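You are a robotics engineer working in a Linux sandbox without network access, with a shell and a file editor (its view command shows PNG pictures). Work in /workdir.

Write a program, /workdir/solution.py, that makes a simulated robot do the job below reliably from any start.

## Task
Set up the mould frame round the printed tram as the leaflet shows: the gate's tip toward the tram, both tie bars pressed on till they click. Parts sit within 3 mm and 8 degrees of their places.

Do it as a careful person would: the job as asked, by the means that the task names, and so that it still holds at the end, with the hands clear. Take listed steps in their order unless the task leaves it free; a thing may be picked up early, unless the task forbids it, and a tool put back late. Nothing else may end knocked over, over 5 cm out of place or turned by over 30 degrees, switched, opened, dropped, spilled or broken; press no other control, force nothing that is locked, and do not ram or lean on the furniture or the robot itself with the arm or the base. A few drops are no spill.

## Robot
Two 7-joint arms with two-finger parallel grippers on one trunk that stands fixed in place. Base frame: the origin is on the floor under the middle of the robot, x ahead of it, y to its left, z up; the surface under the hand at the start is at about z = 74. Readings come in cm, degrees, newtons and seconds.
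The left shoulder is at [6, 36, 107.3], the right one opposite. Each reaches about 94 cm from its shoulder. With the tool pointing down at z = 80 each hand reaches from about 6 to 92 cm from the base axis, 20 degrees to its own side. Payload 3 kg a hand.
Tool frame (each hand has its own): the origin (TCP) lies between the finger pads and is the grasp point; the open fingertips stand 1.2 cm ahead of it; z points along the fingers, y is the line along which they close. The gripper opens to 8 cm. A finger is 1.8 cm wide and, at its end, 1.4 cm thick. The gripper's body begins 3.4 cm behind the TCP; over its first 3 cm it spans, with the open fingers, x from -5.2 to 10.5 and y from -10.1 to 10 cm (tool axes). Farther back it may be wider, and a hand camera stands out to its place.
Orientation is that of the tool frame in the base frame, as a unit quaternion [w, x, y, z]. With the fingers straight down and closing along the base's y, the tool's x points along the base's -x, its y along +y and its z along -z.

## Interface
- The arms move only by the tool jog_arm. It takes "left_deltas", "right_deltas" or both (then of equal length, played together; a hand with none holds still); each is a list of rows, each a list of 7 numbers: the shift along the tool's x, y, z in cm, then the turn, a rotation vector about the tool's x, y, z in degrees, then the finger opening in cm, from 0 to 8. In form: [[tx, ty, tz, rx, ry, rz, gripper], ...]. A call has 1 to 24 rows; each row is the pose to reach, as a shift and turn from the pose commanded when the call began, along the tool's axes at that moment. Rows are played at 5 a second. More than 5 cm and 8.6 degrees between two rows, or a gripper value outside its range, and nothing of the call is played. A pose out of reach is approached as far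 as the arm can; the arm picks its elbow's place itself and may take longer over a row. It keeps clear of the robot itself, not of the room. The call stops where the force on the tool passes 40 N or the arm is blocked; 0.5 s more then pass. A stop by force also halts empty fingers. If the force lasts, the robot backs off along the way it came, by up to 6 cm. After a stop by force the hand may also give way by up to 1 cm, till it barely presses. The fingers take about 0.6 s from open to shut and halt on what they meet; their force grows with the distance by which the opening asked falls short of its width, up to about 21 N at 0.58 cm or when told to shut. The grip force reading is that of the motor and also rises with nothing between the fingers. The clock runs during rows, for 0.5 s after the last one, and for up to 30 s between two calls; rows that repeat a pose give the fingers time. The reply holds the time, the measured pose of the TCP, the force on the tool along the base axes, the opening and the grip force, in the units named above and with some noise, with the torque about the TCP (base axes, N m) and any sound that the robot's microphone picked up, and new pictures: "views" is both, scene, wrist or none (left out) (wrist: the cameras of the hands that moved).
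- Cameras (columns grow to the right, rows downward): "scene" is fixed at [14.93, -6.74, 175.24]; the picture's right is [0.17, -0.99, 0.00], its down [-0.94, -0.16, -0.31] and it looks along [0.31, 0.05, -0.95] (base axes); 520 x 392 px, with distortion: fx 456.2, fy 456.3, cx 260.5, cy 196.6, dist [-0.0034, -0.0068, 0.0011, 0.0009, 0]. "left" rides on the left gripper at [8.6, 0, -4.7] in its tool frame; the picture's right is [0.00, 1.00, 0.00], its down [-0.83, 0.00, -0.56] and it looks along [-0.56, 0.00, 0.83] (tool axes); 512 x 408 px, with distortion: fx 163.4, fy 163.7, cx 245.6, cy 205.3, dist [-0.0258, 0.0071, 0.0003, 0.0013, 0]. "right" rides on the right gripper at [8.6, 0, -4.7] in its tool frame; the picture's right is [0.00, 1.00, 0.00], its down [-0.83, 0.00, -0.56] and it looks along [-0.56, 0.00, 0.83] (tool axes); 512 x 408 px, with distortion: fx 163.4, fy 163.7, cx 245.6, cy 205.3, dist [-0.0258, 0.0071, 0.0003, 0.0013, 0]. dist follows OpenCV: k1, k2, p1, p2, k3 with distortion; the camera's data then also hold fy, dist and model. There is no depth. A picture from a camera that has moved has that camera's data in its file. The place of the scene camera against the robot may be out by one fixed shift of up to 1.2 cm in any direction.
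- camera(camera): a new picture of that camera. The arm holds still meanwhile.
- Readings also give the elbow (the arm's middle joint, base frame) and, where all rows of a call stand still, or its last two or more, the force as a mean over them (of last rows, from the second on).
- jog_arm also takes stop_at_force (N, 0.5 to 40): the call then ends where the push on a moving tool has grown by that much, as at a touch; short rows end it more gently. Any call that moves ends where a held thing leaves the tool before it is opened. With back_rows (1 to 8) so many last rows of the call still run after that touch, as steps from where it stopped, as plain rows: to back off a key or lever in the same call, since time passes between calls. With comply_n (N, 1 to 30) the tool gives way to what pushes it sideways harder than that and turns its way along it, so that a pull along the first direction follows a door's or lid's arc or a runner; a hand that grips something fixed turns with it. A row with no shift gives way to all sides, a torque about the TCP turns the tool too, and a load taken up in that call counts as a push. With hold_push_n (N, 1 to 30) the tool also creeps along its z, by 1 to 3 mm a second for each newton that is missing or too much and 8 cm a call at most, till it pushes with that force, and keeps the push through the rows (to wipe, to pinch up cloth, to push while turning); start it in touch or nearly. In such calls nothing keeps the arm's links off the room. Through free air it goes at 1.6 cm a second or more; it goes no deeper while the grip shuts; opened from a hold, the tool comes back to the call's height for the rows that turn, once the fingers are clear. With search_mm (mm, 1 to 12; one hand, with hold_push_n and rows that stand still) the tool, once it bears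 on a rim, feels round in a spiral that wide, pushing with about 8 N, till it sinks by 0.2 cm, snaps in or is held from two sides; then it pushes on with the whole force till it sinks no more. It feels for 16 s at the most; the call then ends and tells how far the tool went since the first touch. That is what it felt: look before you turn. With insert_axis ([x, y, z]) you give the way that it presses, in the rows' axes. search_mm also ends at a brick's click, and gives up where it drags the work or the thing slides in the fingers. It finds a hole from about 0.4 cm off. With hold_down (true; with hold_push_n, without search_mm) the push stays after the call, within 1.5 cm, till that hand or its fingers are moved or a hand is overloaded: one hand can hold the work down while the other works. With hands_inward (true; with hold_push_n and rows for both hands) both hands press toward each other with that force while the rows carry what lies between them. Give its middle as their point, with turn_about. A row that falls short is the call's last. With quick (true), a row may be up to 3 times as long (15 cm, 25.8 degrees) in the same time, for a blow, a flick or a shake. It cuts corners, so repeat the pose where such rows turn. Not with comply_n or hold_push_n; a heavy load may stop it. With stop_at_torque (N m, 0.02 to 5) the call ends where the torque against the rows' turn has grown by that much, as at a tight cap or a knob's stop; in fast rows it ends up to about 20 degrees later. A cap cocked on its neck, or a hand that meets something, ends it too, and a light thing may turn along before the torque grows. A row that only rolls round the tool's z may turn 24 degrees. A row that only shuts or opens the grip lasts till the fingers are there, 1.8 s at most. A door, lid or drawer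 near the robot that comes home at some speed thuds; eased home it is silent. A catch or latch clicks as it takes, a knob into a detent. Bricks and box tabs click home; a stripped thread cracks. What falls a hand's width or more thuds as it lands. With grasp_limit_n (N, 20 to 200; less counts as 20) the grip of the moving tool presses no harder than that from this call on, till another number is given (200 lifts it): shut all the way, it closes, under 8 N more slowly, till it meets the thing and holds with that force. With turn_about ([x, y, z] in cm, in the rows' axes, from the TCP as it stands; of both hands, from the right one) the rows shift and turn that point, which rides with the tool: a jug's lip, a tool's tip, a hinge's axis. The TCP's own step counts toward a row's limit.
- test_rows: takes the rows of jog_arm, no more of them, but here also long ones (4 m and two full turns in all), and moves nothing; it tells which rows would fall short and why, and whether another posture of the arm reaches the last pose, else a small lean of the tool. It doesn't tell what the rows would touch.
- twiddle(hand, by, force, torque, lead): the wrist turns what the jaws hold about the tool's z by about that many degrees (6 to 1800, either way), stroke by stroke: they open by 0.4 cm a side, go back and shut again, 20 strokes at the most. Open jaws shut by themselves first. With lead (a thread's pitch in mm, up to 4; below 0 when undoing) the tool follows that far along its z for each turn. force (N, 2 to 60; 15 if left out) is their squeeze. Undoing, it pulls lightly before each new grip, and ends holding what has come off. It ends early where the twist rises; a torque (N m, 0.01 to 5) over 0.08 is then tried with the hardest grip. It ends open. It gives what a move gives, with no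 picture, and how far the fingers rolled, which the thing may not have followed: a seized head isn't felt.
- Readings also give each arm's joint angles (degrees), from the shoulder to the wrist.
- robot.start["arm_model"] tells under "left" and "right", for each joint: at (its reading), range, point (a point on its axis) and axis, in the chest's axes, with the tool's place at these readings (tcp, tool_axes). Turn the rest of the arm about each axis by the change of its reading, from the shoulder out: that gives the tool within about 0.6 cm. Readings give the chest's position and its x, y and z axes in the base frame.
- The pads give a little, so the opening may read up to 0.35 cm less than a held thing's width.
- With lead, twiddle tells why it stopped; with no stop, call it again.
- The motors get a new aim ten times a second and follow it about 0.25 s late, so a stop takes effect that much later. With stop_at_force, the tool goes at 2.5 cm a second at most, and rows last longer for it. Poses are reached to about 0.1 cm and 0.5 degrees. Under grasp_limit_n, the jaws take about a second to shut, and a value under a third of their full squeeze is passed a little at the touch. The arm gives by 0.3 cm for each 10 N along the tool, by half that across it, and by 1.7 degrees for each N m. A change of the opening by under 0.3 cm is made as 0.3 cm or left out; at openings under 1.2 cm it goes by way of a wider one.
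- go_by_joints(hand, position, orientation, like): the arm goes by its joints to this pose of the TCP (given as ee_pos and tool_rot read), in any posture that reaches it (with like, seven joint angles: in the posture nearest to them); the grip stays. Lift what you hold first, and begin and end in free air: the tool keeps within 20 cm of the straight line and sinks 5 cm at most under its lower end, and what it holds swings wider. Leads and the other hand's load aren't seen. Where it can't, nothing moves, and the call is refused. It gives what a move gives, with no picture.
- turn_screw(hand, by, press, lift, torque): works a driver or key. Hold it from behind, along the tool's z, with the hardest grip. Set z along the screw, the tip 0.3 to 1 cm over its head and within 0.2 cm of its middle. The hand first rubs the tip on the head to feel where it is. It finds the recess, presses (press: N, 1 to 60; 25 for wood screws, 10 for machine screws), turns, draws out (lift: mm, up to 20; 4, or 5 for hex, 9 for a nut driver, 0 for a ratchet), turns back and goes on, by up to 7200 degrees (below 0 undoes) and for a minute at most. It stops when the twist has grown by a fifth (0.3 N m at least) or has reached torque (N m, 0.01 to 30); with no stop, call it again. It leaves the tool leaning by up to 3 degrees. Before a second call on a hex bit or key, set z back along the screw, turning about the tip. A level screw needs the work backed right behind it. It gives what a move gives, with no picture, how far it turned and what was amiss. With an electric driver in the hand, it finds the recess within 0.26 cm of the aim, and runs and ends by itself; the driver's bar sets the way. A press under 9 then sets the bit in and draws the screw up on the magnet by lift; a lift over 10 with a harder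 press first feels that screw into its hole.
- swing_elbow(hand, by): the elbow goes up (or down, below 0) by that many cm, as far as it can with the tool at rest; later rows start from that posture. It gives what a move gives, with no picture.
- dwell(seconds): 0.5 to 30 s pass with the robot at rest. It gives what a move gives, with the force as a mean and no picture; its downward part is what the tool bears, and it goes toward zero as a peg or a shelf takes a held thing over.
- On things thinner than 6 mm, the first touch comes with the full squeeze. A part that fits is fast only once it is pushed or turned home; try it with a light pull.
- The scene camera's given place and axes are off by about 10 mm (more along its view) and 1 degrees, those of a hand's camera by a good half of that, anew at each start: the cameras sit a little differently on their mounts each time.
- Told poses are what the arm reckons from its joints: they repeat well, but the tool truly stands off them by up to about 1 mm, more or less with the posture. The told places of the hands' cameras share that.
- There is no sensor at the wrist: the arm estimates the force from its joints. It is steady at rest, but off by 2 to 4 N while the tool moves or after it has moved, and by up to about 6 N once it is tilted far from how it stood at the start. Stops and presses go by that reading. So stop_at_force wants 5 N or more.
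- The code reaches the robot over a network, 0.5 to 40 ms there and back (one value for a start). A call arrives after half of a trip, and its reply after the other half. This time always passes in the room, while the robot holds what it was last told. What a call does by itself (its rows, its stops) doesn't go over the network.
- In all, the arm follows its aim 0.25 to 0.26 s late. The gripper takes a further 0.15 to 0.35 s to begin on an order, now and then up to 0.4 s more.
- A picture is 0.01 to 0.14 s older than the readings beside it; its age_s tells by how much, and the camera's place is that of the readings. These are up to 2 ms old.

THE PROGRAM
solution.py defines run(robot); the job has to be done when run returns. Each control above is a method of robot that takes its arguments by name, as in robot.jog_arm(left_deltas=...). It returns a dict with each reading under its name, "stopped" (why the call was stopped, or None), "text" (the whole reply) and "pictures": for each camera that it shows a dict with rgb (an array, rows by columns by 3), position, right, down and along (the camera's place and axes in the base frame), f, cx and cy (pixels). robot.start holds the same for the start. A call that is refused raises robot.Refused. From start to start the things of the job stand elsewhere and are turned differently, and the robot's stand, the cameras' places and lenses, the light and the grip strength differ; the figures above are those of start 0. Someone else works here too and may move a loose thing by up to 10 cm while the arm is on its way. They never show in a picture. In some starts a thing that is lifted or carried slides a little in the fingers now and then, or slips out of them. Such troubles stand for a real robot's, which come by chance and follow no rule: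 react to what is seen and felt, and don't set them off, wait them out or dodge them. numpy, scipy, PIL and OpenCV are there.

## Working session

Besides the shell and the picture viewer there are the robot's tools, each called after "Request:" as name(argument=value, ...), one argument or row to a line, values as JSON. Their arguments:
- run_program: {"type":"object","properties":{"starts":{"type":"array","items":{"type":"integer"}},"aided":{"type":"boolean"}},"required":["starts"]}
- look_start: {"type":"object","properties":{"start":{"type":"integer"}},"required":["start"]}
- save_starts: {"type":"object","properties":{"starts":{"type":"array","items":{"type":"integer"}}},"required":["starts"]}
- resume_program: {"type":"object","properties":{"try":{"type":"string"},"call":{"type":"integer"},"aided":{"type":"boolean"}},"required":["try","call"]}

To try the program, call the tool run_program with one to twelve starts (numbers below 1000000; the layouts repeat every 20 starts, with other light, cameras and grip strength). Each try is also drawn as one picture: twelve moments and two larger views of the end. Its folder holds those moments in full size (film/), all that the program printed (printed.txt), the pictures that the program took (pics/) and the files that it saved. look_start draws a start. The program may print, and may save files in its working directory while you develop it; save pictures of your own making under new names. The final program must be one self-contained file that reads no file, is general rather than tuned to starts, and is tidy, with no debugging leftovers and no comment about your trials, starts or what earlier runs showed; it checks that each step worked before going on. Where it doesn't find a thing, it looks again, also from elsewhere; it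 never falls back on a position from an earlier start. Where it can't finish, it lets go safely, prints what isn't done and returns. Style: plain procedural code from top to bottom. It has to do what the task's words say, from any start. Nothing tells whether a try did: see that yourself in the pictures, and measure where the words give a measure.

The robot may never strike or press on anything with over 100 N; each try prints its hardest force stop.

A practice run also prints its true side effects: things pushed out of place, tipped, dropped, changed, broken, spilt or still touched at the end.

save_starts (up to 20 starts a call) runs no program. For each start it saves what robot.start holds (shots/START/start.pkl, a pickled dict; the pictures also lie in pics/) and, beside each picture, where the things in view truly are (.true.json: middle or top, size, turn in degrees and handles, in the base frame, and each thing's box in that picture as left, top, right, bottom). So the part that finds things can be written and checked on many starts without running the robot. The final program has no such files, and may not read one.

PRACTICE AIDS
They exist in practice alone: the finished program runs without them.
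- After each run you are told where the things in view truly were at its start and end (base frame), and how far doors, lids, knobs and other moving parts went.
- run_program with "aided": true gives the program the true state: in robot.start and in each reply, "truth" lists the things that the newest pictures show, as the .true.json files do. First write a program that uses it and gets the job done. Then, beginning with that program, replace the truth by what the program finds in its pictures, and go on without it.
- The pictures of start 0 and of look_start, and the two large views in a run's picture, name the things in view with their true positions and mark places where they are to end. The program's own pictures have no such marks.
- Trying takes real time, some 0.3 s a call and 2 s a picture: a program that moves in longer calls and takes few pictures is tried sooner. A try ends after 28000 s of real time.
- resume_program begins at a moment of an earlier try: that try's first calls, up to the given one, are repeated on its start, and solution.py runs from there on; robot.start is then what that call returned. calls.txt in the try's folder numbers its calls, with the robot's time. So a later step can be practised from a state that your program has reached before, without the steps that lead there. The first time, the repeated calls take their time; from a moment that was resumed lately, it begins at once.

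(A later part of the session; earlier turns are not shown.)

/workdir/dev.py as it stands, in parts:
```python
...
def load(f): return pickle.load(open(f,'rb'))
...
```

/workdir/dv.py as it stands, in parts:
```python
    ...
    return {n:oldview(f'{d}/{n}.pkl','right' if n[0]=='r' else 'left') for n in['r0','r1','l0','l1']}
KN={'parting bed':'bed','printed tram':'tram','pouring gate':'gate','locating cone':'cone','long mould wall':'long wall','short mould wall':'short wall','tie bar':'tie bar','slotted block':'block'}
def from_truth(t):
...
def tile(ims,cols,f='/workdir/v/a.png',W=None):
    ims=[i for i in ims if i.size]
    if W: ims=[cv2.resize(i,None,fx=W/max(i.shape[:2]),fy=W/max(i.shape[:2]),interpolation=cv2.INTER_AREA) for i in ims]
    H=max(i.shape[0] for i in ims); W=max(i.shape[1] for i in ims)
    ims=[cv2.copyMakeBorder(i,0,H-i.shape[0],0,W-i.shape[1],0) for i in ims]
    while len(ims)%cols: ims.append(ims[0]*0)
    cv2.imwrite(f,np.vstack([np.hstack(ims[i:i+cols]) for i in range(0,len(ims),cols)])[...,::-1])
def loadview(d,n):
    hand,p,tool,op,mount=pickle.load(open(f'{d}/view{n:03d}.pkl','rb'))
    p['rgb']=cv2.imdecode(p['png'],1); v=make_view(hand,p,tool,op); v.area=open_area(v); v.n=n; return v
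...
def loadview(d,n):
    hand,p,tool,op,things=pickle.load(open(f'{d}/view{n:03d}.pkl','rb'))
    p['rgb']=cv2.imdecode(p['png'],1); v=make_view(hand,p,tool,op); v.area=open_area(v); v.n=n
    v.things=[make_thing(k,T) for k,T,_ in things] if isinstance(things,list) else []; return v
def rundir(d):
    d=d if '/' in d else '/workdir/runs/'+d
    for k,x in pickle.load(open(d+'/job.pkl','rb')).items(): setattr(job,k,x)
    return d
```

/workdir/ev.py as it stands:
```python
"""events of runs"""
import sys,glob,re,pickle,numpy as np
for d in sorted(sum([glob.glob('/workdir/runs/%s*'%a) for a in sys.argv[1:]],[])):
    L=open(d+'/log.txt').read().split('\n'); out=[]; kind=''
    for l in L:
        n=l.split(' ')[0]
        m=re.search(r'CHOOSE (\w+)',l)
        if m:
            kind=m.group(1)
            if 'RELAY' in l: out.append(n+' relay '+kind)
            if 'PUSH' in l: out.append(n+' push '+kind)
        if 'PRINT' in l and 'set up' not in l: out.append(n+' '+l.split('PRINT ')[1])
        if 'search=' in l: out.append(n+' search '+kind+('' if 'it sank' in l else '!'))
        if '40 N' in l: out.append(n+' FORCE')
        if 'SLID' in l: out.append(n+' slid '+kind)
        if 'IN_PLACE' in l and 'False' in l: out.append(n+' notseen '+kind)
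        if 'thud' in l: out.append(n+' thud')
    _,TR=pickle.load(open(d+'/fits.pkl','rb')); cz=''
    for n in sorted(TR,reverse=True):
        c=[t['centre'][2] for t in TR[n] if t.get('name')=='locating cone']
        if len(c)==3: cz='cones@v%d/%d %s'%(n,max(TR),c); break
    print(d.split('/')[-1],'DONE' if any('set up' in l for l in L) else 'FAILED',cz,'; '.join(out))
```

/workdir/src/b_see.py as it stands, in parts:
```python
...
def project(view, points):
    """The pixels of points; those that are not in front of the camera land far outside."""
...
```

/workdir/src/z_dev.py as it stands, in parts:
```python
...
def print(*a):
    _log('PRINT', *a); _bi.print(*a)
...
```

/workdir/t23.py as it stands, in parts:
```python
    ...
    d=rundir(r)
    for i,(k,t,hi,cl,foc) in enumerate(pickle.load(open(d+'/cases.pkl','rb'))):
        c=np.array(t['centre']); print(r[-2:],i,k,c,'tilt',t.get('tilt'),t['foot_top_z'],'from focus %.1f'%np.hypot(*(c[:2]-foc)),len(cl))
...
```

Request:
run_program(
  starts=[60,63,64,65,70,71],
  aided=true,
)

```text
start 60: the program ran to its end; ended at 994 s after 725 calls; force stops 0; side effects: none; picture: runs/019_start60/film.png
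truly, at the start (base frame, cm): parting bed middle [66.2, -24.2, 75.1], turned -96.0 degrees; printed tram middle [60.8, 2.5, 75.1], turned 73.0 degrees; pouring gate middle [67.8, -6.8, 74.9], turned 36.0 degrees; locating cone middle [58.8, -12.8, 74.8], turned -63.0 degrees; locating cone middle [40.1, -16.7, 74.8], turned 0.0 degrees; locating cone middle [48.1, -21.7, 74.8], turned -35.0 degrees; long mould wall middle [47.7, 20.3, 77.3], turned -62.0 degrees; long mould wall middle [43.6, 18.1, 77.3], turned -62.0 degrees; short mould wall middle [39.5, 16.0, 77.3], turned -62.0 degrees; short mould wall middle [35.5, 13.9, 77.3], turned -62.0 degrees; tie bar middle [66.0, 23.9, 74.6], turned -35.0 degrees; tie bar middle [41.5, -10.3, 74.6], turned -24.0 degrees; green plug middle [55.2, 40.7, 74.7], turned -90.0 degrees; dust filter middle [51.8, -35.5, 75.0], turned 90.0 degrees; mould leaflet middle [82.8, -1.9, 87.3], turned -85.0 degrees; slotted block middle [41.6, 17.1, 74.9], turned -62.0 degrees
truly, at the end (base frame, cm): parting bed middle [52.8, 0.0, 76.3], turned -90.0 degrees; printed tram middle [52.8, 0.6, 77.4], turned 90.0 degrees; pouring gate middle [52.8, -4.0, 77.2], turned -90.0 degrees; locating cone middle [54.7, -2.8, 77.6], turned -151.0 degrees; locating cone middle [54.6, 4.6, 77.6], turned -49.0 degrees; long mould wall middle [56.0, 0.0, 77.7], turned -90.0 degrees; long mould wall middle [49.7, 0.0, 77.7], turned -90.0 degrees; short mould wall middle [52.8, -7.2, 77.7], turned 180.0 degrees; short mould wall middle [44.1, 3.0, 74.2], turned -116.0 degrees; tie bar middle [66.0, 23.9, 74.6], turned -35.0 degrees; tie bar middle [41.5, -10.3, 74.6], turned -24.0 degrees; yellow lead middle [43.6, 59.0, 74.3]; filter chassis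 middle [51.8, -57.0, 75.0], turned -90.0 degrees; green lead middle [43.6, 44.0, 74.3]; filter fan middle [44.8, -42.0, 75.0], turned -78.0 degrees; yellow plug middle [55.2, 62.3, 74.7], turned -90.0 degrees
short wall: it slipped out of the fingers
short wall: it is not to be seen
short wall: it is not to be seen
short wall: it is not to be seen
short wall: it is not to be seen
short wall: it is not to be seen
short wall: it is not to be seen
short wall: it is not to be seen
short wall: it is not to be seen
short wall: it is not to be seen
short wall: it is not to be seen
Not done: short wall, tie bar, tie bar

start 63: the program ran to its end; ended at 603 s after 422 calls; force stops 0; side effects: none; picture: runs/019_start63/film.png
truly, at the start (base frame, cm): parting bed middle [66.5, -17.7, 75.1], turned 33.0 degrees; printed tram middle [53.0, -16.1, 75.1], turned -103.0 degrees; pouring gate middle [64.2, -1.7, 75.2], turned -34.0 degrees; locating cone middle [48.5, -3.6, 74.8], turned 154.0 degrees; locating cone middle [70.0, 1.8, 74.8], turned 106.0 degrees; locating cone middle [47.0, -0.1, 74.8], turned 128.0 degrees; long mould wall middle [55.2, 23.1, 77.3], turned -67.0 degrees; long mould wall middle [51.0, 21.3, 77.3], turned -67.0 degrees; short mould wall middle [46.7, 19.4, 77.3], turned -67.0 degrees; short mould wall middle [42.5, 17.6, 77.3], turned -67.0 degrees; tie bar middle [73.8, 11.5, 74.6], turned 175.0 degrees; tie bar middle [43.9, 6.8, 74.6], turned -65.0 degrees; slotted block middle [48.9, 20.4, 74.9], turned -67.0 degrees; green plug middle [60.2, 40.7, 74.7], turned -90.0 degrees; green lead middle [48.6, 44.0, 74.3]; green plug middle [60.2, 47.3, 74.7], turned -90.0 degrees
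truly, at the end (base frame, cm): parting bed middle [57.8, 0.0, 76.3], turned -90.0 degrees; printed tram middle [57.8, 0.6, 77.4], turned -90.0 degrees; pouring gate middle [57.7, -4.0, 77.2], turned -91.0 degrees; locating cone middle [59.6, 4.7, 77.6], turned 135.0 degrees; locating cone middle [59.6, -2.8, 77.6], turned 152.0 degrees; long mould wall middle [54.7, 0.0, 77.7], turned -90.0 degrees; long mould wall middle [60.9, 0.0, 77.7], turned -90.0 degrees; short mould wall middle [57.8, 7.2, 77.7], turned 0.0 degrees; short mould wall middle [57.8, -7.3, 77.7], turned 180.0 degrees; tie bar middle [57.8, 7.2, 81.1], turned -90.0 degrees; tie bar middle [57.8, -7.2, 81.1], turned -90.0 degrees; yellow lead middle [48.6, 59.0, 74.3]; red lead middle [48.5, 74.0, 74.3]; green lead middle [48.6, 44.0, 74.3]; filter fan middle [49.8, -42.0, 75.0], turned -78.0 degrees; filter chassis middle [56.8, -57.0, 75.0], turned -90.0 degrees
tram: the fingers did not shut on it
The mould frame is set up.

start 64: the program ran to its end; ended at 620 s after 409 calls; force stops 0; side effects: none; picture: runs/019_start64/film.png
truly, at the start (base frame, cm): parting bed middle [56.4, -10.7, 75.1], turned 90.0 degrees; printed tram middle [36.5, -22.2, 75.1], turned -129.0 degrees; pouring gate middle [36.9, -9.9, 74.9], turned 22.0 degrees; locating cone middle [32.2, -9.4, 74.8], turned 92.0 degrees; locating cone middle [39.9, -28.0, 74.8], turned 131.0 degrees; locating cone middle [54.7, -0.1, 74.8], turned 109.0 degrees; long mould wall middle [49.2, 29.5, 77.3], turned -59.0 degrees; long mould wall middle [45.3, 27.1, 77.3], turned -59.0 degrees; short mould wall middle [41.4, 24.8, 77.3], turned -59.0 degrees; short mould wall middle [37.4, 22.4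, 77.3], turned -59.0 degrees; tie bar middle [61.4, 33.2, 74.6], turned -14.0 degrees; tie bar middle [38.4, -0.1, 74.6], turned 13.0 degrees; slotted block middle [43.3, 26.0, 74.9], turned -59.0 degrees; green plug middle [50.2, 45.7, 74.7], turned -90.0 degrees; green lead middle [38.6, 49.0, 74.3]; dust filter middle [46.8, -30.5, 75.0], turned 90.0 degrees
truly, at the end (base frame, cm): parting bed middle [47.8, 5.0, 76.3], turned -90.0 degrees; printed tram middle [47.8, 5.6, 77.4], turned -90.0 degrees; pouring gate middle [47.8, 1.0, 77.2], turned -90.0 degrees; locating cone middle [49.6, 9.7, 77.6], turned 65.0 degrees; locating cone middle [46.1, 9.7, 77.6], turned 168.0 degrees; locating cone middle [49.7, 2.2, 77.6], turned 171.0 degrees; long mould wall middle [44.7, 5.0, 77.7], turned -90.0 degrees; long mould wall middle [50.9, 5.0, 77.7], turned -90.0 degrees; short mould wall middle [47.8, -2.3, 77.7], turned 0.0 degrees; short mould wall middle [47.8, 12.2, 77.7], turned 0.0 degrees; tie bar middle [47.8, -2.2, 81.1], turned 90.0 degrees; tie bar middle [47.8, 12.2, 81.1], turned 90.0 degrees; yellow lead middle [38.6, 64.0, 74.3]; green lead middle [38.6, 49.0, 74.3]; filter chassis middle [46.8, -52.0, 75.0], turned -90.0 degrees; yellow plug middle [50.2, 60.7, 74.7], turned -90.0 degrees
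The mould frame is set up.

start 65: the program ran to its end; ended at 629 s after 430 calls; force stops 0; side effects: none; picture: runs/019_start65/film.png
truly, at the start (base frame, cm): parting bed middle [55.2, -15.8, 75.1], turned -76.0 degrees; printed tram middle [35.3, -28.1, 75.1], turned 42.0 degrees; pouring gate middle [38.7, 5.8, 74.9], turned 137.0 degrees; locating cone middle [35.5, -22.5, 74.8], turned -78.0 degrees; locating cone middle [34.1, -17.9, 74.8], turned -119.0 degrees; locating cone middle [41.0, -7.6, 74.8], turned 15.0 degrees; long mould wall middle [54.1, 26.0, 77.3], turned -101.0 degrees; long mould wall middle [49.5, 26.8, 77.3], turned -101.0 degrees; short mould wall middle [45.0, 27.7, 77.3], turned -101.0 degrees; short mould wall middle [40.5, 28.6, 77.3], turned -101.0 degrees; tie bar middle [39.2, 14.1, 74.6], turned 29.0 degrees; tie bar middle [62.5, 33.8, 74.6], turned -109.0 degrees; dust filter middle [51.8, -30.5, 75.0], turned 90.0 degrees; filter housing middle [61.8, -36.5, 76.0], turned -95.0 degrees; filter fan middle [44.8, -37.0, 75.0], turned -78.0 degrees; slotted block middle [47.3, 27.3, 74.9], turned -101.0 degrees
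truly, at the end (base frame, cm): parting bed middle [52.8, 5.0, 76.3], turned -90.0 degrees; printed tram middle [52.8, 5.7, 77.4], turned 90.0 degrees; pouring gate middle [52.8, 1.1, 77.2], turned -90.0 degrees; locating cone middle [54.7, 2.3, 77.6], turned -89.0 degrees; locating cone middle [54.6, 9.7, 77.6], turned 16.0 degrees; long mould wall middle [49.7, 5.0, 77.7], turned -90.0 degrees; long mould wall middle [55.9, 5.0, 77.7], turned -90.0 degrees; short mould wall middle [52.8, 12.3, 77.7], turned 0.0 degrees; short mould wall middle [52.8, -2.2, 77.7], turned 0.0 degrees; tie bar middle [52.8, -2.2, 81.1], turned 90.0 degrees; tie bar middle [52.8, 12.3, 81.1], turned -90.0 degrees; yellow lead middle [43.5, 64.0, 74.3]; green lead middle [43.6, 49.0, 74.3]; filter chassis middle [51.8, -52.0, 75.0], turned -90.0 degrees; red lead middle [43.5, 79.0, 74.3]; yellow plug middle [55.1, 60.7, 74.7], turned -90.0 degrees
tram: it slipped out of the fingers
tram: it slipped out of the fingers
The mould frame is set up.

start 70: the program ran to its end; ended at 587 s after 400 calls; force stops 0; side effects: none; picture: runs/019_start70/film.png
truly, at the start (base frame, cm): parting bed middle [66.5, -13.5, 75.1], turned 78.0 degrees; printed tram middle [36.3, 0.7, 75.1], turned -134.0 degrees; pouring gate middle [40.5, -28.3, 74.9], turned 99.0 degrees; locating cone middle [44.8, -14.5, 74.8], turned 25.0 degrees; locating cone middle [38.9, -33.3, 74.8], turned -77.0 degrees; locating cone middle [39.1, -16.0, 74.8], turned -161.0 degrees; long mould wall middle [51.4, 17.8, 77.3], turned -75.0 degrees; long mould wall middle [47.0, 16.5, 77.3], turned -75.0 degrees; short mould wall middle [42.5, 15.3, 77.3], turned -75.0 degrees; short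 mould wall middle [38.1, 14.1, 77.3], turned -75.0 degrees; tie bar middle [58.8, 21.8, 74.6], turned -21.0 degrees; tie bar middle [45.7, 2.8, 74.6], turned 2.0 degrees; slotted block middle [44.7, 15.9, 74.9], turned -75.0 degrees; green plug middle [55.2, 35.7, 74.7], turned -90.0 degrees; dust filter middle [51.8, -40.5, 75.0], turned 90.0 degrees; filter housing middle [61.8, -46.5, 76.0], turned -95.0 degrees
truly, at the end (base frame, cm): parting bed middle [52.8, -5.0, 76.3], turned -90.0 degrees; printed tram middle [52.8, -4.4, 77.4], turned -90.0 degrees; pouring gate middle [52.8, -9.1, 77.2], turned -89.0 degrees; locating cone middle [54.7, -7.8, 77.6], turned 107.0 degrees; locating cone middle [54.6, -0.3, 77.6], turned -75.0 degrees; locating cone middle [51.0, -0.3, 77.6], turned -146.0 degrees; long mould wall middle [49.7, -5.0, 77.7], turned -90.0 degrees; long mould wall middle [55.9, -4.9, 77.7], turned -90.0 degrees; short mould wall middle [52.8, 2.3, 77.7], turned 0.0 degrees; short mould wall middle [52.8, -12.2, 77.7], turned -180.0 degrees; tie bar middle [52.8, -12.2, 81.1], turned 90.0 degrees; tie bar middle [52.8, 2.3, 81.1], turned 90.0 degrees; yellow lead middle [43.6, 54.0, 74.3]; red lead middle [43.5, 69.0, 74.3]; filter fan middle [44.8, -47.0, 75.0], turned -78.0 degrees; filter chassis middle [51.8, -62.0, 75.0], turned -90.0 degrees
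tie bar: the hand met something on its way down
The mould frame is set up.

start 71: the program ran to its end; ended at 1094 s after 687 calls; force stops 1, the hardest at 40 N; side effects: none; picture: runs/019_start71/film.png
truly, at the start (base frame, cm): parting bed middle [71.9, -3.6, 75.1], turned -78.0 degrees; printed tram middle [49.4, -0.1, 75.1], turned 144.0 degrees; pouring gate middle [47.5, -15.2, 74.9], turned 48.0 degrees; locating cone middle [55.5, -16.1, 74.8], turned -81.0 degrees; locating cone middle [60.9, -23.9, 74.8], turned 52.0 degrees; locating cone middle [45.2, -9.6, 74.8], turned 91.0 degrees; long mould wall middle [71.8, 18.7, 77.3], turned -90.0 degrees; long mould wall middle [67.2, 18.7, 77.3], turned -90.0 degrees; short mould wall middle [62.6, 18.7, 77.3], turned -90.0 degrees; short mould wall middle [58.0, 18.6, 77.3], turned -90.0 degrees; tie bar middle [65.3, 32.1, 74.6], turned 79.0 degrees; tie bar middle [47.2, 12.2, 74.6], turned 0.0 degrees; slotted block middle [64.9, 18.7, 74.9], turned -90.0 degrees; green plug middle [60.2, 40.7, 74.7], turned -90.0 degrees; green lead middle [48.6, 44.0, 74.3]; green plug middle [60.2, 47.3, 74.7], turned -90.0 degrees
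truly, at the end (base frame, cm): parting bed middle [57.8, 0.0, 76.3], turned -90.0 degrees; printed tram middle [57.8, 0.6, 77.4], turned 90.0 degrees; pouring gate middle [57.7, -4.0, 77.2], turned -90.0 degrees; locating cone middle [59.6, -2.8, 77.6], turned -76.0 degrees; locating cone middle [59.6, 4.7, 77.6], turned 81.0 degrees; long mould wall middle [54.7, 0.0, 77.7], turned -90.0 degrees; long mould wall middle [61.0, 0.0, 77.7], turned -90.0 degrees; short mould wall middle [57.8, 7.2, 77.7], turned 0.0 degrees; short mould wall middle [57.8, -7.2, 77.7], turned -180.0 degrees; tie bar middle [67.0, -18.8, 74.6], turned 136.0 degrees; tie bar middle [57.8, -7.2, 81.1], turned 90.0 degrees; yellow lead middle [48.6, 59.0, 74.3]; green lead middle [48.6, 44.0, 74.3]; filter fan middle [49.8, -42.0, 75.0], turned -78.0 degrees; filter chassis middle [56.8, -57.0, 75.0], turned -90.0 degrees
tie bar: it slipped out of the fingers
tie bar: it does not go in
tie bar: it does not go in
tie bar: it does not go in
tie bar: it does not go in
tie bar: it does not go in
tie bar: it does not go in
tie bar: it does not go in
tie bar: it does not go in
Not done: tie bar
```

```bash
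cd /workdir; python ev.py 019; grep -n -B12 -A25 "slipped" runs/019_start71/log.txt | cut -c1-220 | head -90
```

```text
019_start60 FAILED cones@v259/259 [77.6, 77.6, 77.6] #176 relay gate; #298 short wall: it slipped out of the fingers; #369 short wall: it is not to be seen; #409 short wall: it is not to be seen; #448 short wall: it is not to be seen; #486 short wall: it is not to be seen; #524 short wall: it is not to be seen; #565 short wall: it is not to be seen; #603 short wall: it is not to be seen; #641 short wall: it is not to be seen; #679 short wall: it is not to be seen; #723 short wall: it is not to be seen; #725 Not done: short wall, tie bar, tie bar
019_start63 DONE cones@v99/99 [77.6, 77.6, 77.6] #76 search bed; #157 tram: the fingers did not shut on it; #186 relay gate; #375 push tie; #411 search tie
019_start64 DONE cones@v94/94 [77.6, 77.6, 77.6] #152 search cone; #314 relay tie; #361 push tie; #399 search tie
019_start65 DONE cones@v101/101 [77.6, 77.6, 77.6] #163 tram: it slipped out of the fingers; #180 tram: it slipped out of the fingers; #208 search tram!; #212 notseen tram; #380 relay tie; #419 search tie
019_start70 DONE cones@v93/93 [77.6, 77.6, 77.6] #125 search cone; #196 search gate; #348 tie bar: the hand met something on its way down; #355 push tie
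019_start71 FAILED cones@v159/159 [77.6, 77.6, 77.6] #100 search cone; #149 relay tram; #366 relay tie; #377 tie bar: it slipped out of the fingers; #402 search tie!; #404 tie bar: it does not go in; #436 search tie!; #438 tie bar: it does not go in; #503 search tie!; #505 tie bar: it does not go in; #537 search tie!; #539 tie bar: it does not go in; #543 FORCE; #570 search tie!; #572 tie bar: it does not go in; #604 search tie!; #606 tie bar: it does not go in; #638 search tie!; #640 tie bar: it does not go in; #674 search tie!; #676 tie bar: it does not go in; #687 Not done: tie bar
318-#366 fill<run CHOOSE tie bar (65.46 32.26 73.89|169.2 t0.1) left cost 6.6 grip (3.10 -0.00 1.90|15.0 t0.0) open 3.7 RELAY 
319-#366 fill<run UNTANGLE l [43. 33. -4. 98.  3. 49. 38.] 
320-#369 refit<come_down fit145 tie bar v87 (65.41 32.19 73.92|168.8 t0.3) d [-0.05 -0.07  0.03 -0.08 -0.2  -0.41] s0.98
321-#369 refit<come_down fit146 tie bar v87 (65.41 32.19 73.93|168.7 t0.5) d [ 0.   -0.    0.01 -0.1  -0.21 -0.09] s0.98
322-#369 come_down<pick REFIT tie bar 0.88 
323-#369 come_down<pick FIND tie bar (65.36 32.19 74.00|168.8 t0.2)0.87 
324-#371 creep<lower jog l stop_a=8 (62.37 32.80 75.84|-176.3 t0.4) miss [0.   0.01 0.01] F [ 1.4 -0.6  0.4] w3.69  
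325-#372 refit<pick fit147 tie bar v88 (65.40 32.19 74.00|168.8 t0.3) d [-0.01  0.    0.07  0.08  0.18  0.05] s0.92
326-#372 refit<pick fit148 tie bar v88 (65.37 32.19 74.01|168.7 t0.3) d [-0.03  0.    0.01  0.13  0.02 -0.01] s0.92
327-#372 pick<fill REFIT tie bar 0.62 
328-#373 set_opening<pick jog l  (62.34 32.45 75.84|-177.3 t0.3) miss [-0.03 -0.34  0.01] F [-0.9 -6.   0.6] w1.86  
329-#375 set_down<fill OPEN_SPOT (49.00 17.00 74.00|90.0 t0.0) 
330:#377 fill<run PRINT tie bar: it slipped out of the fingers
331-#377 look_again<fill UNTANGLE l [ 10.  19.   7. 143.  -9.  18. -56.] 
332-#384 refit<look_again fit149 block v91 (64.76 17.63 73.91|87.6 t0.6) d [-0.2  -1.11 -0.01 -0.09 -0.14 -2.61] s0.36
333-#384 refit<look_again fit150 block v91 (64.81 17.46 73.92|89.9 t0.6) d [ 0.05 -0.17  0.01 -0.3  -0.39  2.3 ] s0.50
334-#384 look_again<fill REFIT block 0.45 
335-#384 find_missing<look_again FIND tie bar (54.95 26.16 74.01|19.5 t0.1)0.85 
336-#384 fill<run CHOOSE tie bar (54.95 26.16 74.01|19.5 t0.1) left cost 0.3 grip (0.00 0.00 1.35|180.0 t0.0) open 3.2  
337-#384 fill<run UNTANGLE l [ -2. -19.  12. 150.   5.  49.   6.] 
338-#387 refit<come_down fit151 tie bar v92 (54.93 26.16 74.00|19.3 t0.1) d [-0.02 -0.   -0.01  0.01 -0.03 -0.23] s0.96
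339-#387 refit<come_down fit152 tie bar v92 (54.94 26.16 73.99|19.3 t0.1) d [ 0.01  0.   -0.01 -0.    0.01 -0.01] s0.96
340-#387 come_down<pick REFIT tie bar 0.82 
341-#387 come_down<pick FIND tie bar (54.94 26.16 73.99|19.3 t0.0)0.82 
342-#389 creep<lower jog l stop_a=8 (54.93 26.15 75.38|-160.7 t0.1) miss [-0.01 -0.01  0.04] F [-0.3 -0.6  1.5] w3.25  
343-#390 refit<pick fit153 tie bar v93 (54.93 26.15 74.04|19.3 t0.1) d [-0.01 -0.01  0.05  0.   -0.03  0.01] s0.89
344-#390 refit<pick fit154 tie bar v93 (54.93 26.15 74.05|19.3 t0.1) d [-0.   -0.    0.01 -0.03  0.06  0.  ] s0.88
345-#390 pick<fill REFIT tie bar 0.62 
346-#391 set_opening<pick jog l  (54.93 26.15 75.37|-160.7 t0.1) miss [-0.01 -0.01  0.03] F [-0.2 -0.7  1.6] w1.74  
347-#395 line_up<put_in HAND fit155 tie bar v94 H0 0.87 [0.01 0.08 0.08] H1 0.87 [ 0.    0.04 -0.03] 
348-#395 seen_place<line_up fit156 base v94 (57.83 0.09 74.02|-90.1 t0.2) d [ 0.03  0.03  0.02  0.03 -0.19 -0.09] s0.86
349-#397 creep<line_up jog l stop_a=8 (57.84 7.24 83.08|-180.0 t0.3) miss [ 0.01 -0.01  0.04] F [ 0.9 -0.2  0.7] w1.74  
350-#398 line_up<put_in HAND fit157 tie bar v95 H0 0.89 [-0.01 -0.03 -0.08] H1 0.87 [ 0.   -0.05 -0.  ] 
351-#398 seen_place<line_up fit158 base v95 (57.84 0.06 74.05|-90.1 t0.1) d [ 0.03 -0.01  0.05  0.02 -0.09 -0.11] s0.87
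352-#400 creep<line_up jog l stop_a=8 (57.84 7.24 83.07|-180.0 t0.3) miss [ 0.   -0.    0.03] F [-0.2 -0.1  1.3] w1.74  
353-#401 creep<seat jog l stop_a=8 (57.89 7.25 82.47|-180.0 t0.3) miss [0.05 0.01 0.8 ] F [1.4 0.3 1.8] w1.74 TOUCH 
354-#402 bear_down<seat jog l hold_p=10 search=2.5 (57.94 6.99 82.42|179.0 t0.4) miss [ 0.05 -0.26 -0.05] F [-2.4  1.9 11.4] w1.74  ['the left tool went since the first touch: [0.02, -0.24, -0.05]']
355-#403 bear_down<seat jog l  (57.92 6.99 82.46|-180.0 t0.4) miss [-0.02  0.    0.04] F [-0.7 -0.2  0.3] w1.74  
```

```bash
cd /workdir; grep -n -B8 -A3 "slipped" runs/019_start60/log.txt | cut -c1-220 | head -40; echo; grep -n -B10 -A12 "slipped" runs/019_start65/log.txt | cut -c1-200 | head -80; echo;  grep -n -B8 -A6 "did not shut" runs/019_start63/log.txt | cut -c1-200
```

```text
274-#291 refit<come_down fit141 short wall v72 (35.47 13.82 74.83|117.9 t0.0) d [ 0.06 -0.15  0.03  0.    0.04  0.14] s0.96
275-#291 refit<come_down fit142 short wall v72 (35.47 13.82 74.83|118.0 t0.1) d [ 0.    0.    0.    0.06 -0.    0.02] s0.98
276-#291 come_down<pick REFIT short wall 0.98 
277-#293 creep<lower jog r stop_a=8 (35.47 13.82 79.37|-62.0 t0.1) miss [-0.   -0.   -0.01] F [-1.6  0.4  1.6] w1.83  
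278-#294 refit<pick fit143 short wall v73 (35.47 13.83 74.85|118.0 t0.2) d [-0.    0.    0.02  0.13 -0.07  0.09] s0.93
279-#294 refit<pick fit144 short wall v73 (35.49 13.84 74.84|117.8 t0.4) d [ 0.02  0.01 -0.    0.1  -0.19 -0.22] s0.96
280-#294 pick<fill REFIT short wall 0.96 
281-#295 set_opening<pick jog r  (35.48 13.82 79.39|-62.0 t0.1) miss [ 0.01 -0.    0.01] F [-1.5  0.4  1.8] w0.32  
282:#298 fill<run PRINT short wall: it slipped out of the fingers
283-#298 look_again<fill UNTANGLE l [  8. -50. -41. 147. -32.  77. -14.] 
284-#307 refit<look_again fit145 block v76 (41.54 17.29 73.97|117.9 t0.2) d [ 0.    0.12  0.1  -0.08 -0.2  -0.06] s0.86
285-#307 refit<look_again fit146 block v76 (41.52 17.26 74.02|117.9 t0.1) d [-0.02 -0.03  0.05 -0.1  -0.06  0.01] s0.86

150-#153 fill<run UNTANGLE l [ 11. -26.   1. 141.   0.  65.  11.] 
151-#157 refit<come_down fit89 tram v44 (35.26 -27.94 73.97|42.0 t0.3) d [ 0.03  0.15  0.    0.02 -0.04 -1.21] s0.81
152-#157 refit<come_down fit90 tram v44 (35.26 -27.93 73.97|42.0 t0.4) d [ 0.    0.    0.    0.07 -0.13 -0.04] s0.82
153-#157 come_down<pick REFIT tram 0.82 
154-#157 come_down<pick FIND tram (35.26 -27.93 73.99|42.0 t0.2)0.83 
155-#159 creep<lower jog l stop_a=8 (35.32 -27.91 75.88|42.2 t0.4) miss [0.06 0.02 0.01] F [-0.4  2.3 -1.2] w3.40  
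156-#160 refit<pick fit91 tram v45 (35.25 -27.94 74.02|42.1 t0.5) d [-0.01 -0.    0.05  0.03 -0.04  0.12] s0.72
157-#160 refit<pick fit92 tram v45 (35.25 -27.94 74.01|42.1 t0.6) d [-0.   -0.   -0.01  0.14 -0.13  0.01] s0.74
158-#160 pick<fill REFIT tram 0.74 
159-#161 set_opening<pick jog l  (35.28 -27.90 75.87|42.1 t0.1) miss [0.02 0.03 0.  ] F [ 0.4  1.  -1. ] w1.91  
160:#163 fill<run PRINT tram: it slipped out of the fingers
161-#163 look_again<fill UNTANGLE r [-65. -39.  20. 148.  13.  70. -54.] 
162-#172 find_missing<look_again FIND tram (39.05 -29.28 74.08|16.9 t0.1)0.57 
163-#172 fill<run CHOOSE tram (39.05 -29.28 74.08|16.9 t0.1) right cost 0.2 grip (0.00 0.00 1.90|180.0 t0.0) open 3.4  
164-#172 fill<run UNTANGLE r [-28. -55.  56. 158.  47.  69.  -8.] 
165-#175 refit<come_down fit93 tram v49 (39.07 -29.23 74.11|16.3 t0.2) d [ 0.02  0.05  0.02  0.05 -0.12 -0.59] s0.49
166-#175 refit<come_down fit94 tram v49 (39.08 -29.23 74.12|15.9 t0.3) d [ 0.02 -0.    0.01  0.06 -0.09 -0.41] s0.52
167-#175 come_down<pick REFIT tram 0.52 
168-#175 come_down<pick FIND tram (39.95 -28.99 74.07|16.4 t0.0)0.43 
169-#177 creep<lower jog r stop_a=8 (39.03 -29.21 76.04|-164.1 t0.2) miss [-0.05  0.02  0.02] F [ 1.2 -0.9  1.1] w3.36  
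170-#178 refit<pick fit95 tram v50 (39.03 -29.25 74.16|16.1 t0.2) d [-0.05 -0.02  0.04 -0.04  0.08  0.19] s0.48
171-#178 refit<pick fit96 tram v50 (39.06 -29.24 74.17|16.1 t0.3) d [ 0.03  0.01  0.01  0.01 -0.09 -0.02] s0.49
172-#178 pick<fill REFIT tram 0.49 
173-#179 set_opening<pick jog r  (39.03 -29.22 76.03|-164.1 t0.2) miss [-0.05  0.01  0.01] F [ 1.1 -0.9  1.2] w1.93  
174:#180 fill<run PRINT tram: it slipped out of the fingers
175-#183 look_again<fill UNTANGLE r [ 10. -26.   1. 141.   0.  65.  11.] 
176-#189 find_missing<look_again FIND tram (38.46 -27.04 73.96|16.9 t0.1)0.64 
177-#189 fill<run CHOOSE tram (38.46 -27.04 73.96|16.9 t0.1) right cost 0.2 grip (0.00 0.00 1.90|180.0 t0.0) open 3.4  
178-#189 fill<run UNTANGLE r [ 18. -34.   8. 162.   6.  52.  21.] 
179-#192 refit<come_down fit97 tram v54 (38.38 -27.11 73.97|15.7 t0.1) d [-0.08 -0.07  0.01  0.07 -0.01 -1.25] s0.47
180-#192 refit<come_down fit98 tram v54 (38.36 -27.11 73.98|15.5 t0.2) d [-0.02  0.    0.01  0.05  0.   -0.18] s0.47
181-#192 come_down<pick REFIT tram 0.46 
182-#192 come_down<pick FIND tram (38.33 -27.12 74.02|15.4 t0.1)0.47 
183-#194 creep<lower jog r stop_a=8 (38.40 -27.05 75.91|-164.6 t0.2) miss [0.04 0.06 0.03] F [-0.6 -0.3  0.4] w3.36  
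184-#195 refit<pick fit99 tram v55 (38.33 -27.02 74.00|17.2 t0.2) d [-0.03  0.09  0.02 -0.01  0.05  1.75] s0.35
185-#195 refit<pick fit100 tram v55 (38.32 -27.01 74.01|17.4 t0.2) d [-0.01  0.01  0.01 -0.09  0.14  0.16] s0.38
186-#195 pick<fill REFIT tram 0.38 

129-#152 come_down<pick REFIT tram 0.77 
130-#152 come_down<pick FIND tram (53.01 -16.13 74.03|76.8 t0.1)0.77 
131-#154 creep<lower jog r stop_a=8 (53.03 -16.09 75.86|-103.2 t0.3) miss [-0.01 -0.   -0.03] F [-1.1  0.8 -1.5] w3.36  
132-#155 refit<pick fit67 tram v45 (53.03 -16.12 74.00|76.8 t0.6) d [-0.01 -0.03  0.01 -0.09  0.02 -0.03] s0.42
133-#155 refit<pick fit68 tram v45 (53.03 -16.11 74.00|76.8 t0.5) d [ 0.    0.01  0.   -0.15  0.04 -0.01] s0.44
134-#155 pick<fill REFIT tram 0.13 
135-#156 set_opening<pick jog r  (53.02 -16.10 75.84|-103.2 t0.3) miss [-0.02 -0.01 -0.05] F [-1.1  1.  -1.5] w0.00  
136-#157 set_opening<pick jog r  (53.02 -16.10 75.84|-103.2 t0.3) miss [-0.02 -0.01 -0.05] F [-1.1  0.8 -1.5] w3.39  
137:#157 fill<run PRINT tram: the fingers did not shut on it
138-#157 look_again<fill UNTANGLE r [  9.  30.  11. 132. -19.  18. -40.] 
139-#164 refit<look_again fit69 tram v48 (52.64 -15.92 73.99|80.2 t0.5) d [-0.39  0.19 -0.01  0.01  0.01  3.38] s0.13
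140-#164 refit<look_again fit70 tram v48 (52.57 -15.89 73.99|80.5 t0.5) d [-0.08  0.03 -0.    0.   -0.01  0.33] s0.15
141-#164 look_again<fill REFIT tram 0.00 
142-#164 refit<look_again fit71 gate v48 (65.03 -2.19 74.05|-39.7 t0.5) d [ 0.   -0.04  0.    0.08  0.03 -2.92] s0.75
143-#164 refit<look_again fit72 gate v48 (65.01 -2.18 74.05|-39.6 t0.6) d [-0.02  0.01  0.    0.11  0.04  0.06] s0.81
```

View /workdir/runs/019_start65/film.png

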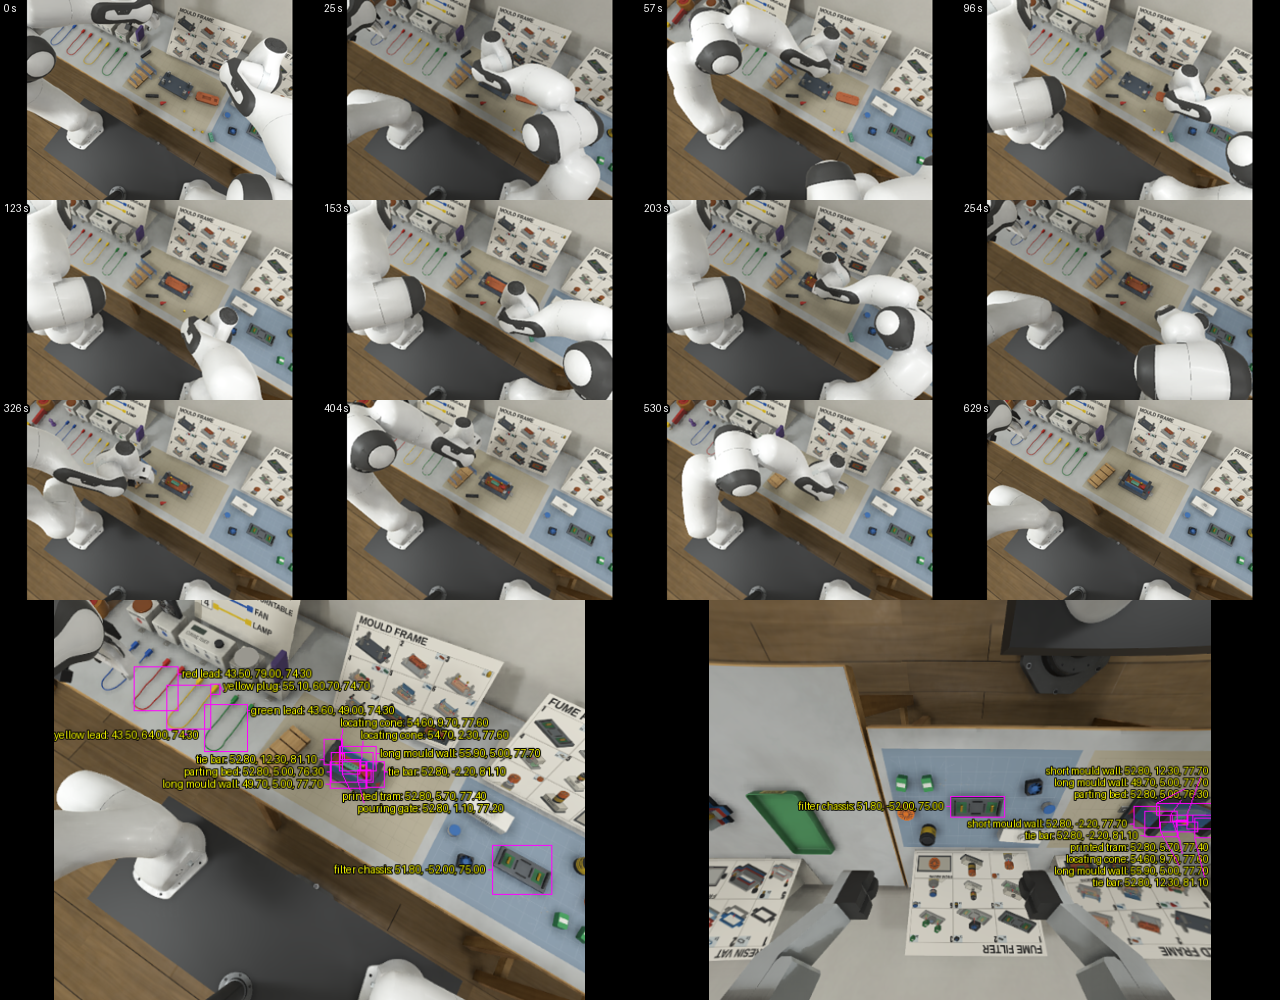

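```bash
cd /workdir; sed -n 186,215p runs/019_start65/log.txt | cut -c1-200; python - <<'E'
import pickle
_,TR=pickle.load(open('/workdir/runs/019_start65/fits.pkl','rb'))
for n in sorted(TR):
    for t in TR[n]:
        if t['name']=='printed tram' and n in (44,48,49,53,54,58,59,60,101): print(n,t)
_,TR=pickle.load(open('/workdir/runs/019_start71/fits.pkl','rb'))
for n in sorted(TR):
    for t in TR[n]:
        if t['name']=='tie bar' and n in (87,92): print(n,t)
E
```

```text
#195 pick<fill REFIT tram 0.38 
#196 set_opening<pick jog r  (38.35 -27.07 75.92|-164.6 t0.2) miss [-0.01  0.04  0.04] F [-0.9  0.8  0.8] w2.08  
#201 line_up<put_in HAND fit101 tram v56 H0 0.41 [-0.03  0.09 -0.06] H1 0.42 [-0.    0.08 -0.  ] 
#201 seen_place<line_up fit102 base v56 (52.73 4.96 73.97|-89.9 t0.1) d [-0.02 -0.03 -0.03 -0.09 -0.01 -0.05] s0.78
#201 seen_place<line_up fit103 bed v56 (52.71 4.95 75.23|-90.0 t0.1) d [-0.02 -0.01  0.06  0.   -0.   -0.1 ] s0.93
#203 creep<line_up jog r stop_a=8 (52.80 5.55 79.21|-89.9 t0.4) miss [ 0.01  0.01 -0.02] F [-0.1 -1.2 -0.2] w2.08  
#204 line_up<put_in HAND fit104 tram v57 H0 0.41 [-0.02 -0.02  0.16] H1 0.43 [ 0.01  0.75 -0.  ] 
#204 seen_place<line_up fit105 base v57 (52.74 5.01 73.99|-90.0 t0.1) d [-0.01  0.01 -0.01 -0.05  0.13 -0.09] s0.73
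#204 seen_place<line_up fit106 bed v57 (52.73 4.99 75.22|-90.1 t0.1) d [-0.02 -0.02  0.04 -0.01 -0.   -0.1 ] s0.90
#206 creep<line_up jog r stop_a=8 (52.79 5.55 79.22|-89.9 t0.4) miss [-0.   -0.    0.01] F [-0.1 -1.2 -0.2] w2.08  
#207 creep<seat jog r stop_a=8 (52.84 5.57 78.60|-89.9 t0.4) miss [0.05 0.02 0.54] F [ 0.4 -2.7  1.2] w2.08 TOUCH 
#208 bear_down<seat jog r hold_p=10 search=2.5 (52.75 5.56 78.33|-90.0 t1.1) miss [-0.09 -0.01 -0.27] F [0.6 0.4 5.6] w2.08  ['the right tool went since the first touch: [-0.04, 0.01, -0.03]']
#209 bear_down<seat jog r  (52.75 5.55 78.35|-89.7 t0.6) miss [ 0.   -0.01  0.02] F [2.  1.5 2.6] w2.08  
#210 set_opening<release jog r  (52.73 5.50 78.18|-89.7 t0.6) miss [-0.02 -0.06 -0.15] F [-1.6 -1.2 -0.2] w2.67  
#212 seen_place<in_place fit107 base v58 (52.74 5.01 73.97|-90.0 t0.0) d [-0.01  0.02 -0.03  0.   -0.02 -0.09] s0.78
#212 seen_place<in_place fit108 bed v58 (52.73 5.03 75.20|-89.9 t0.0) d [-0.01  0.02  0.04 -0.02 -0.    0.08] s0.89
#212 in_place<put_in fit109 tram v58 (52.73 5.59 76.35|90.3 t0.8) d [ 0.   -0.04 -0.    0.61  0.51  0.19] s0.45
#212 put_in<fill IN_PLACE tram False 
#215 seen_place<in_place fit110 base v59 (52.79 5.04 73.97|-89.9 t0.0) d [ 0.04  0.04 -0.03 -0.01  0.04  0.03] s0.78
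#215 seen_place<in_place fit111 bed v59 (52.80 5.04 75.18|-89.8 t0.0) d [ 0.01 -0.    0.02  0.    0.    0.02] s0.70
#215 in_place<put_in fit112 tram v59 (52.62 5.70 76.33|90.4 t0.9) d [-0.18  0.06 -0.   -0.32 -0.8   0.24] s0.67
#215 put_in<fill IN_PLACE tram True 
#215 fill<run CHOOSE gate (37.91 6.45 73.92|136.6 t0.3) left cost 0.8 grip (0.00 0.00 1.90|180.0 t0.0) open 3.2  
#215 fill<run UNTANGLE l [-21. -39. -19. 148. -13.  69. -31.] 
#222 refit<come_down fit113 gate v60 (37.90 6.60 73.92|136.9 t0.3) d [-0.01  0.15 -0.    0.05  0.04  0.3 ] s0.92
#222 refit<come_down fit114 gate v60 (37.90 6.60 73.91|137.0 t0.3) d [-0.    0.   -0.    0.06  0.06  0.17] s0.94
#222 come_down<pick REFIT gate 0.94 
#222 come_down<pick FIND gate (37.91 6.58 73.97|137.2 t0.1)0.95 
#224 creep<lower jog l stop_a=8 (37.89 6.55 75.83|-43.1 t0.2) miss [-0.01 -0.05  0.02] F [ 1.4  1.9 -1.7] w3.15  
#225 refit<pick fit115 gate v61 (37.91 6.58 73.99|137.1 t0.2) d [ 0.02 -0.03  0.07  0.05  0.08  0.06] s0.84
44 {'name': 'printed tram', 'centre': [35.3, -28.1, 75.1], 'size': [5.2, 2.0, 2.2], 'yaw': 42.0, 'tilt': 0, 'foot_top_z': [74.0, 76.1]}
48 {'name': 'printed tram', 'centre': [39.1, -29.3, 75.1], 'size': [5.2, 2.0, 2.2], 'yaw': 16.0, 'tilt': 180, 'foot_top_z': [74.0, 76.1]}
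49 {'name': 'printed tram', 'centre': [39.1, -29.3, 75.1], 'size': [5.2, 2.0, 2.2], 'yaw': 16.0, 'tilt': 180, 'foot_top_z': [74.0, 76.1]}
53 {'name': 'printed tram', 'centre': [38.5, -27.0, 75.0], 'size': [5.2, 2.0, 2.2], 'yaw': 16.0, 'tilt': 90, 'foot_top_z': [74.0, 76.0]}
54 {'name': 'printed tram', 'centre': [38.5, -27.0, 75.0], 'size': [5.2, 2.0, 2.2], 'yaw': 16.0, 'tilt': 90, 'foot_top_z': [74.0, 76.0]}
58 {'name': 'printed tram', 'centre': [52.8, 5.7, 77.4], 'size': [5.2, 2.0, 2.2], 'yaw': 90.0, 'tilt': 84, 'foot_top_z': [76.3, 78.5]}
59 {'name': 'printed tram', 'centre': [52.8, 5.7, 77.4], 'size': [5.2, 2.0, 2.2], 'yaw': 90.0, 'tilt': 84, 'foot_top_z': [76.3, 78.5]}
60 {'name': 'printed tram', 'centre': [52.8, 5.7, 77.4], 'size': [5.2, 2.0, 2.2], 'yaw': 90.0, 'tilt': 84, 'foot_top_z': [76.3, 78.5]}
101 {'name': 'printed tram', 'centre': [52.8, 5.7, 77.4], 'size': [5.2, 2.0, 2.2], 'yaw': 90.0, 'tilt': 84, 'foot_top_z': [76.3, 78.5]}
87 {'name': 'tie bar', 'centre': [65.3, 32.1, 74.6], 'size': [1.8, 8.1, 1.3], 'yaw': 79.0, 'tilt': 0, 'foot_top_z': [74.0, 75.3]}
87 {'name': 'tie bar', 'centre': [57.8, -7.2, 81.1], 'size': [1.8, 8.1, 1.3], 'yaw': 90.0, 'tilt': 0, 'foot_top_z': [80.4, 81.7]}
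92 {'name': 'tie bar', 'centre': [54.9, 26.1, 74.6], 'size': [1.8, 8.1, 1.3], 'yaw': -71.0, 'tilt': 180, 'foot_top_z': [74.0, 75.3]}
92 {'name': 'tie bar', 'centre': [57.8, -7.2, 81.1], 'size': [1.8, 8.1, 1.3], 'yaw': 90.0, 'tilt': 0, 'foot_top_z': [80.4, 81.7]}
```

```bash
cd /workdir; cat > t24.py <<'E'
from dv import *
ims=[]
def crop(v,c,R,txt):
    u=project(v,np.array(c,float)[None])[0].astype(int)
    im=cv2.copyMakeBorder(np.clip(v.image,0,255).astype(np.uint8),R,R,R,R,0)[u[1]:u[1]+2*R,u[0]:u[0]+2*R]
    im=cv2.resize(im,(300,300),interpolation=cv2.INTER_CUBIC); cv2.putText(im,txt,(2,12),0,0.42,(255,255,0),1); ims.append(im)
d=rundir('019_start71')
crop(loadview(d,87),(65.3,32.1,74.6),60,'tie up'); crop(loadview(d,92),(54.9,26.1,74.6),60,'tie down')
d=rundir('019_start65')
crop(loadview(d,44),(35.3,-28.1,75.1),40,'tram up');crop(loadview(d,49),(39.1,-29.3,75.1),40,'tram down');crop(loadview(d,54),(38.5,-27,75.1),40,'tram side')
for r in ('018_start61','018_start66','018_start69'):
    d=rundir(r)
    for i,(k,t,hi,cl,foc) in enumerate(pickle.load(open(d+'/cases.pkl','rb'))):
        print(r[-2:],i,k,t['centre'],t['yaw'],t['tilt'],t['foot_top_z'],len(cl))
        if 'wall' in k or (k=='tie bar' and t['tilt']>20): crop(loadview(d,(cl or hi)[0]),t['centre'],85 if k=='long wall' else 60,'%s.%d %s %d'%(r[-2:],i,k,t['tilt']))
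tile(ims,5)
E
python t24.py
```

```text
61 0 bed [53.7, 10.8, 78.3] -84.0 58 [75.2, 81.4] 3
61 1 cone [49.8, 11.9, 76.0] -59.0 0 [75.2, 76.9] 3
61 2 tram [52.5, -7.4, 75.1] -69.0 0 [74.0, 76.2] 3
61 3 gate [49.0, 8.1, 76.1] 122.0 0 [75.2, 77.1] 3
61 4 long wall [61.5, 19.7, 75.4] -16.0 81 [74.0, 76.9] 4
61 5 long wall [56.6, 21.5, 76.1] -33.0 97 [75.4, 76.9] 4
61 6 short wall [49.9, 34.5, 77.3] -123.0 0 [74.8, 79.9] 4
61 7 short wall [52.9, 15.9, 81.0] -150.0 94 [80.3, 81.8] 4
61 8 tie bar [44.1, 12.5, 74.6] 172.0 0 [74.0, 75.3] 3
61 9 tie bar [58.9, -7.0, 74.6] 166.0 0 [74.0, 75.3] 3
66 0 bed [47.3, -10.4, 78.1] -76.0 92 [73.8, 82.3] 3
66 1 cone [41.7, 0.6, 74.8] -53.0 0 [74.0, 75.7] 3
66 2 gate [40.0, 9.4, 74.9] 68.0 0 [74.0, 75.9] 3
66 3 long wall [57.4, 12.7, 75.5] -61.0 95 [74.0, 77.1] 4
66 4 long wall [48.3, 13.9, 74.9] -27.0 83 [74.0, 75.8] 3
66 5 short wall [35.3, 5.3, 76.7] -39.0 90 [74.0, 79.4] 3
66 6 short wall [49.0, 16.4, 75.9] -103.0 87 [75.0, 76.7] 4
66 7 tie bar [48.8, -7.4, 82.1] -71.0 13 [81.0, 83.2] 3
66 8 tie bar [52.4, 15.1, 77.2] -111.0 169 [75.7, 78.6] 4
69 0 bed [60.5, -7.6, 75.1] 79.0 0 [74.0, 76.3] 3
69 1 cone [38.5, -12.2, 74.8] -52.0 0 [74.0, 75.7] 3
69 2 cone [53.0, 0.0, 75.9] -42.0 90 [75.0, 76.8] 3
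69 3 cone [45.7, -1.7, 74.8] 104.0 0 [74.0, 75.7] 3
69 4 tram [62.0, 5.5, 75.1] 119.0 180 [74.0, 76.1] 3
69 5 long wall [51.3, 25.7, 77.3] -92.0 0 [74.8, 79.9] 4
69 6 long wall [55.6, 25.5, 77.3] -91.0 5 [74.8, 79.9] 4
69 7 short wall [45.3, -5.2, 74.9] 50.0 85 [74.0, 75.9] 3
69 8 short wall [46.4, 26.3, 77.3] -91.0 0 [74.8, 79.9] 4
69 9 tie bar [44.5, 35.5, 74.6] -163.0 0 [74.0, 75.3] 4
69 10 tie bar [52.8, 12.3, 81.2] 90.0 0 [80.5, 81.8] 3
```

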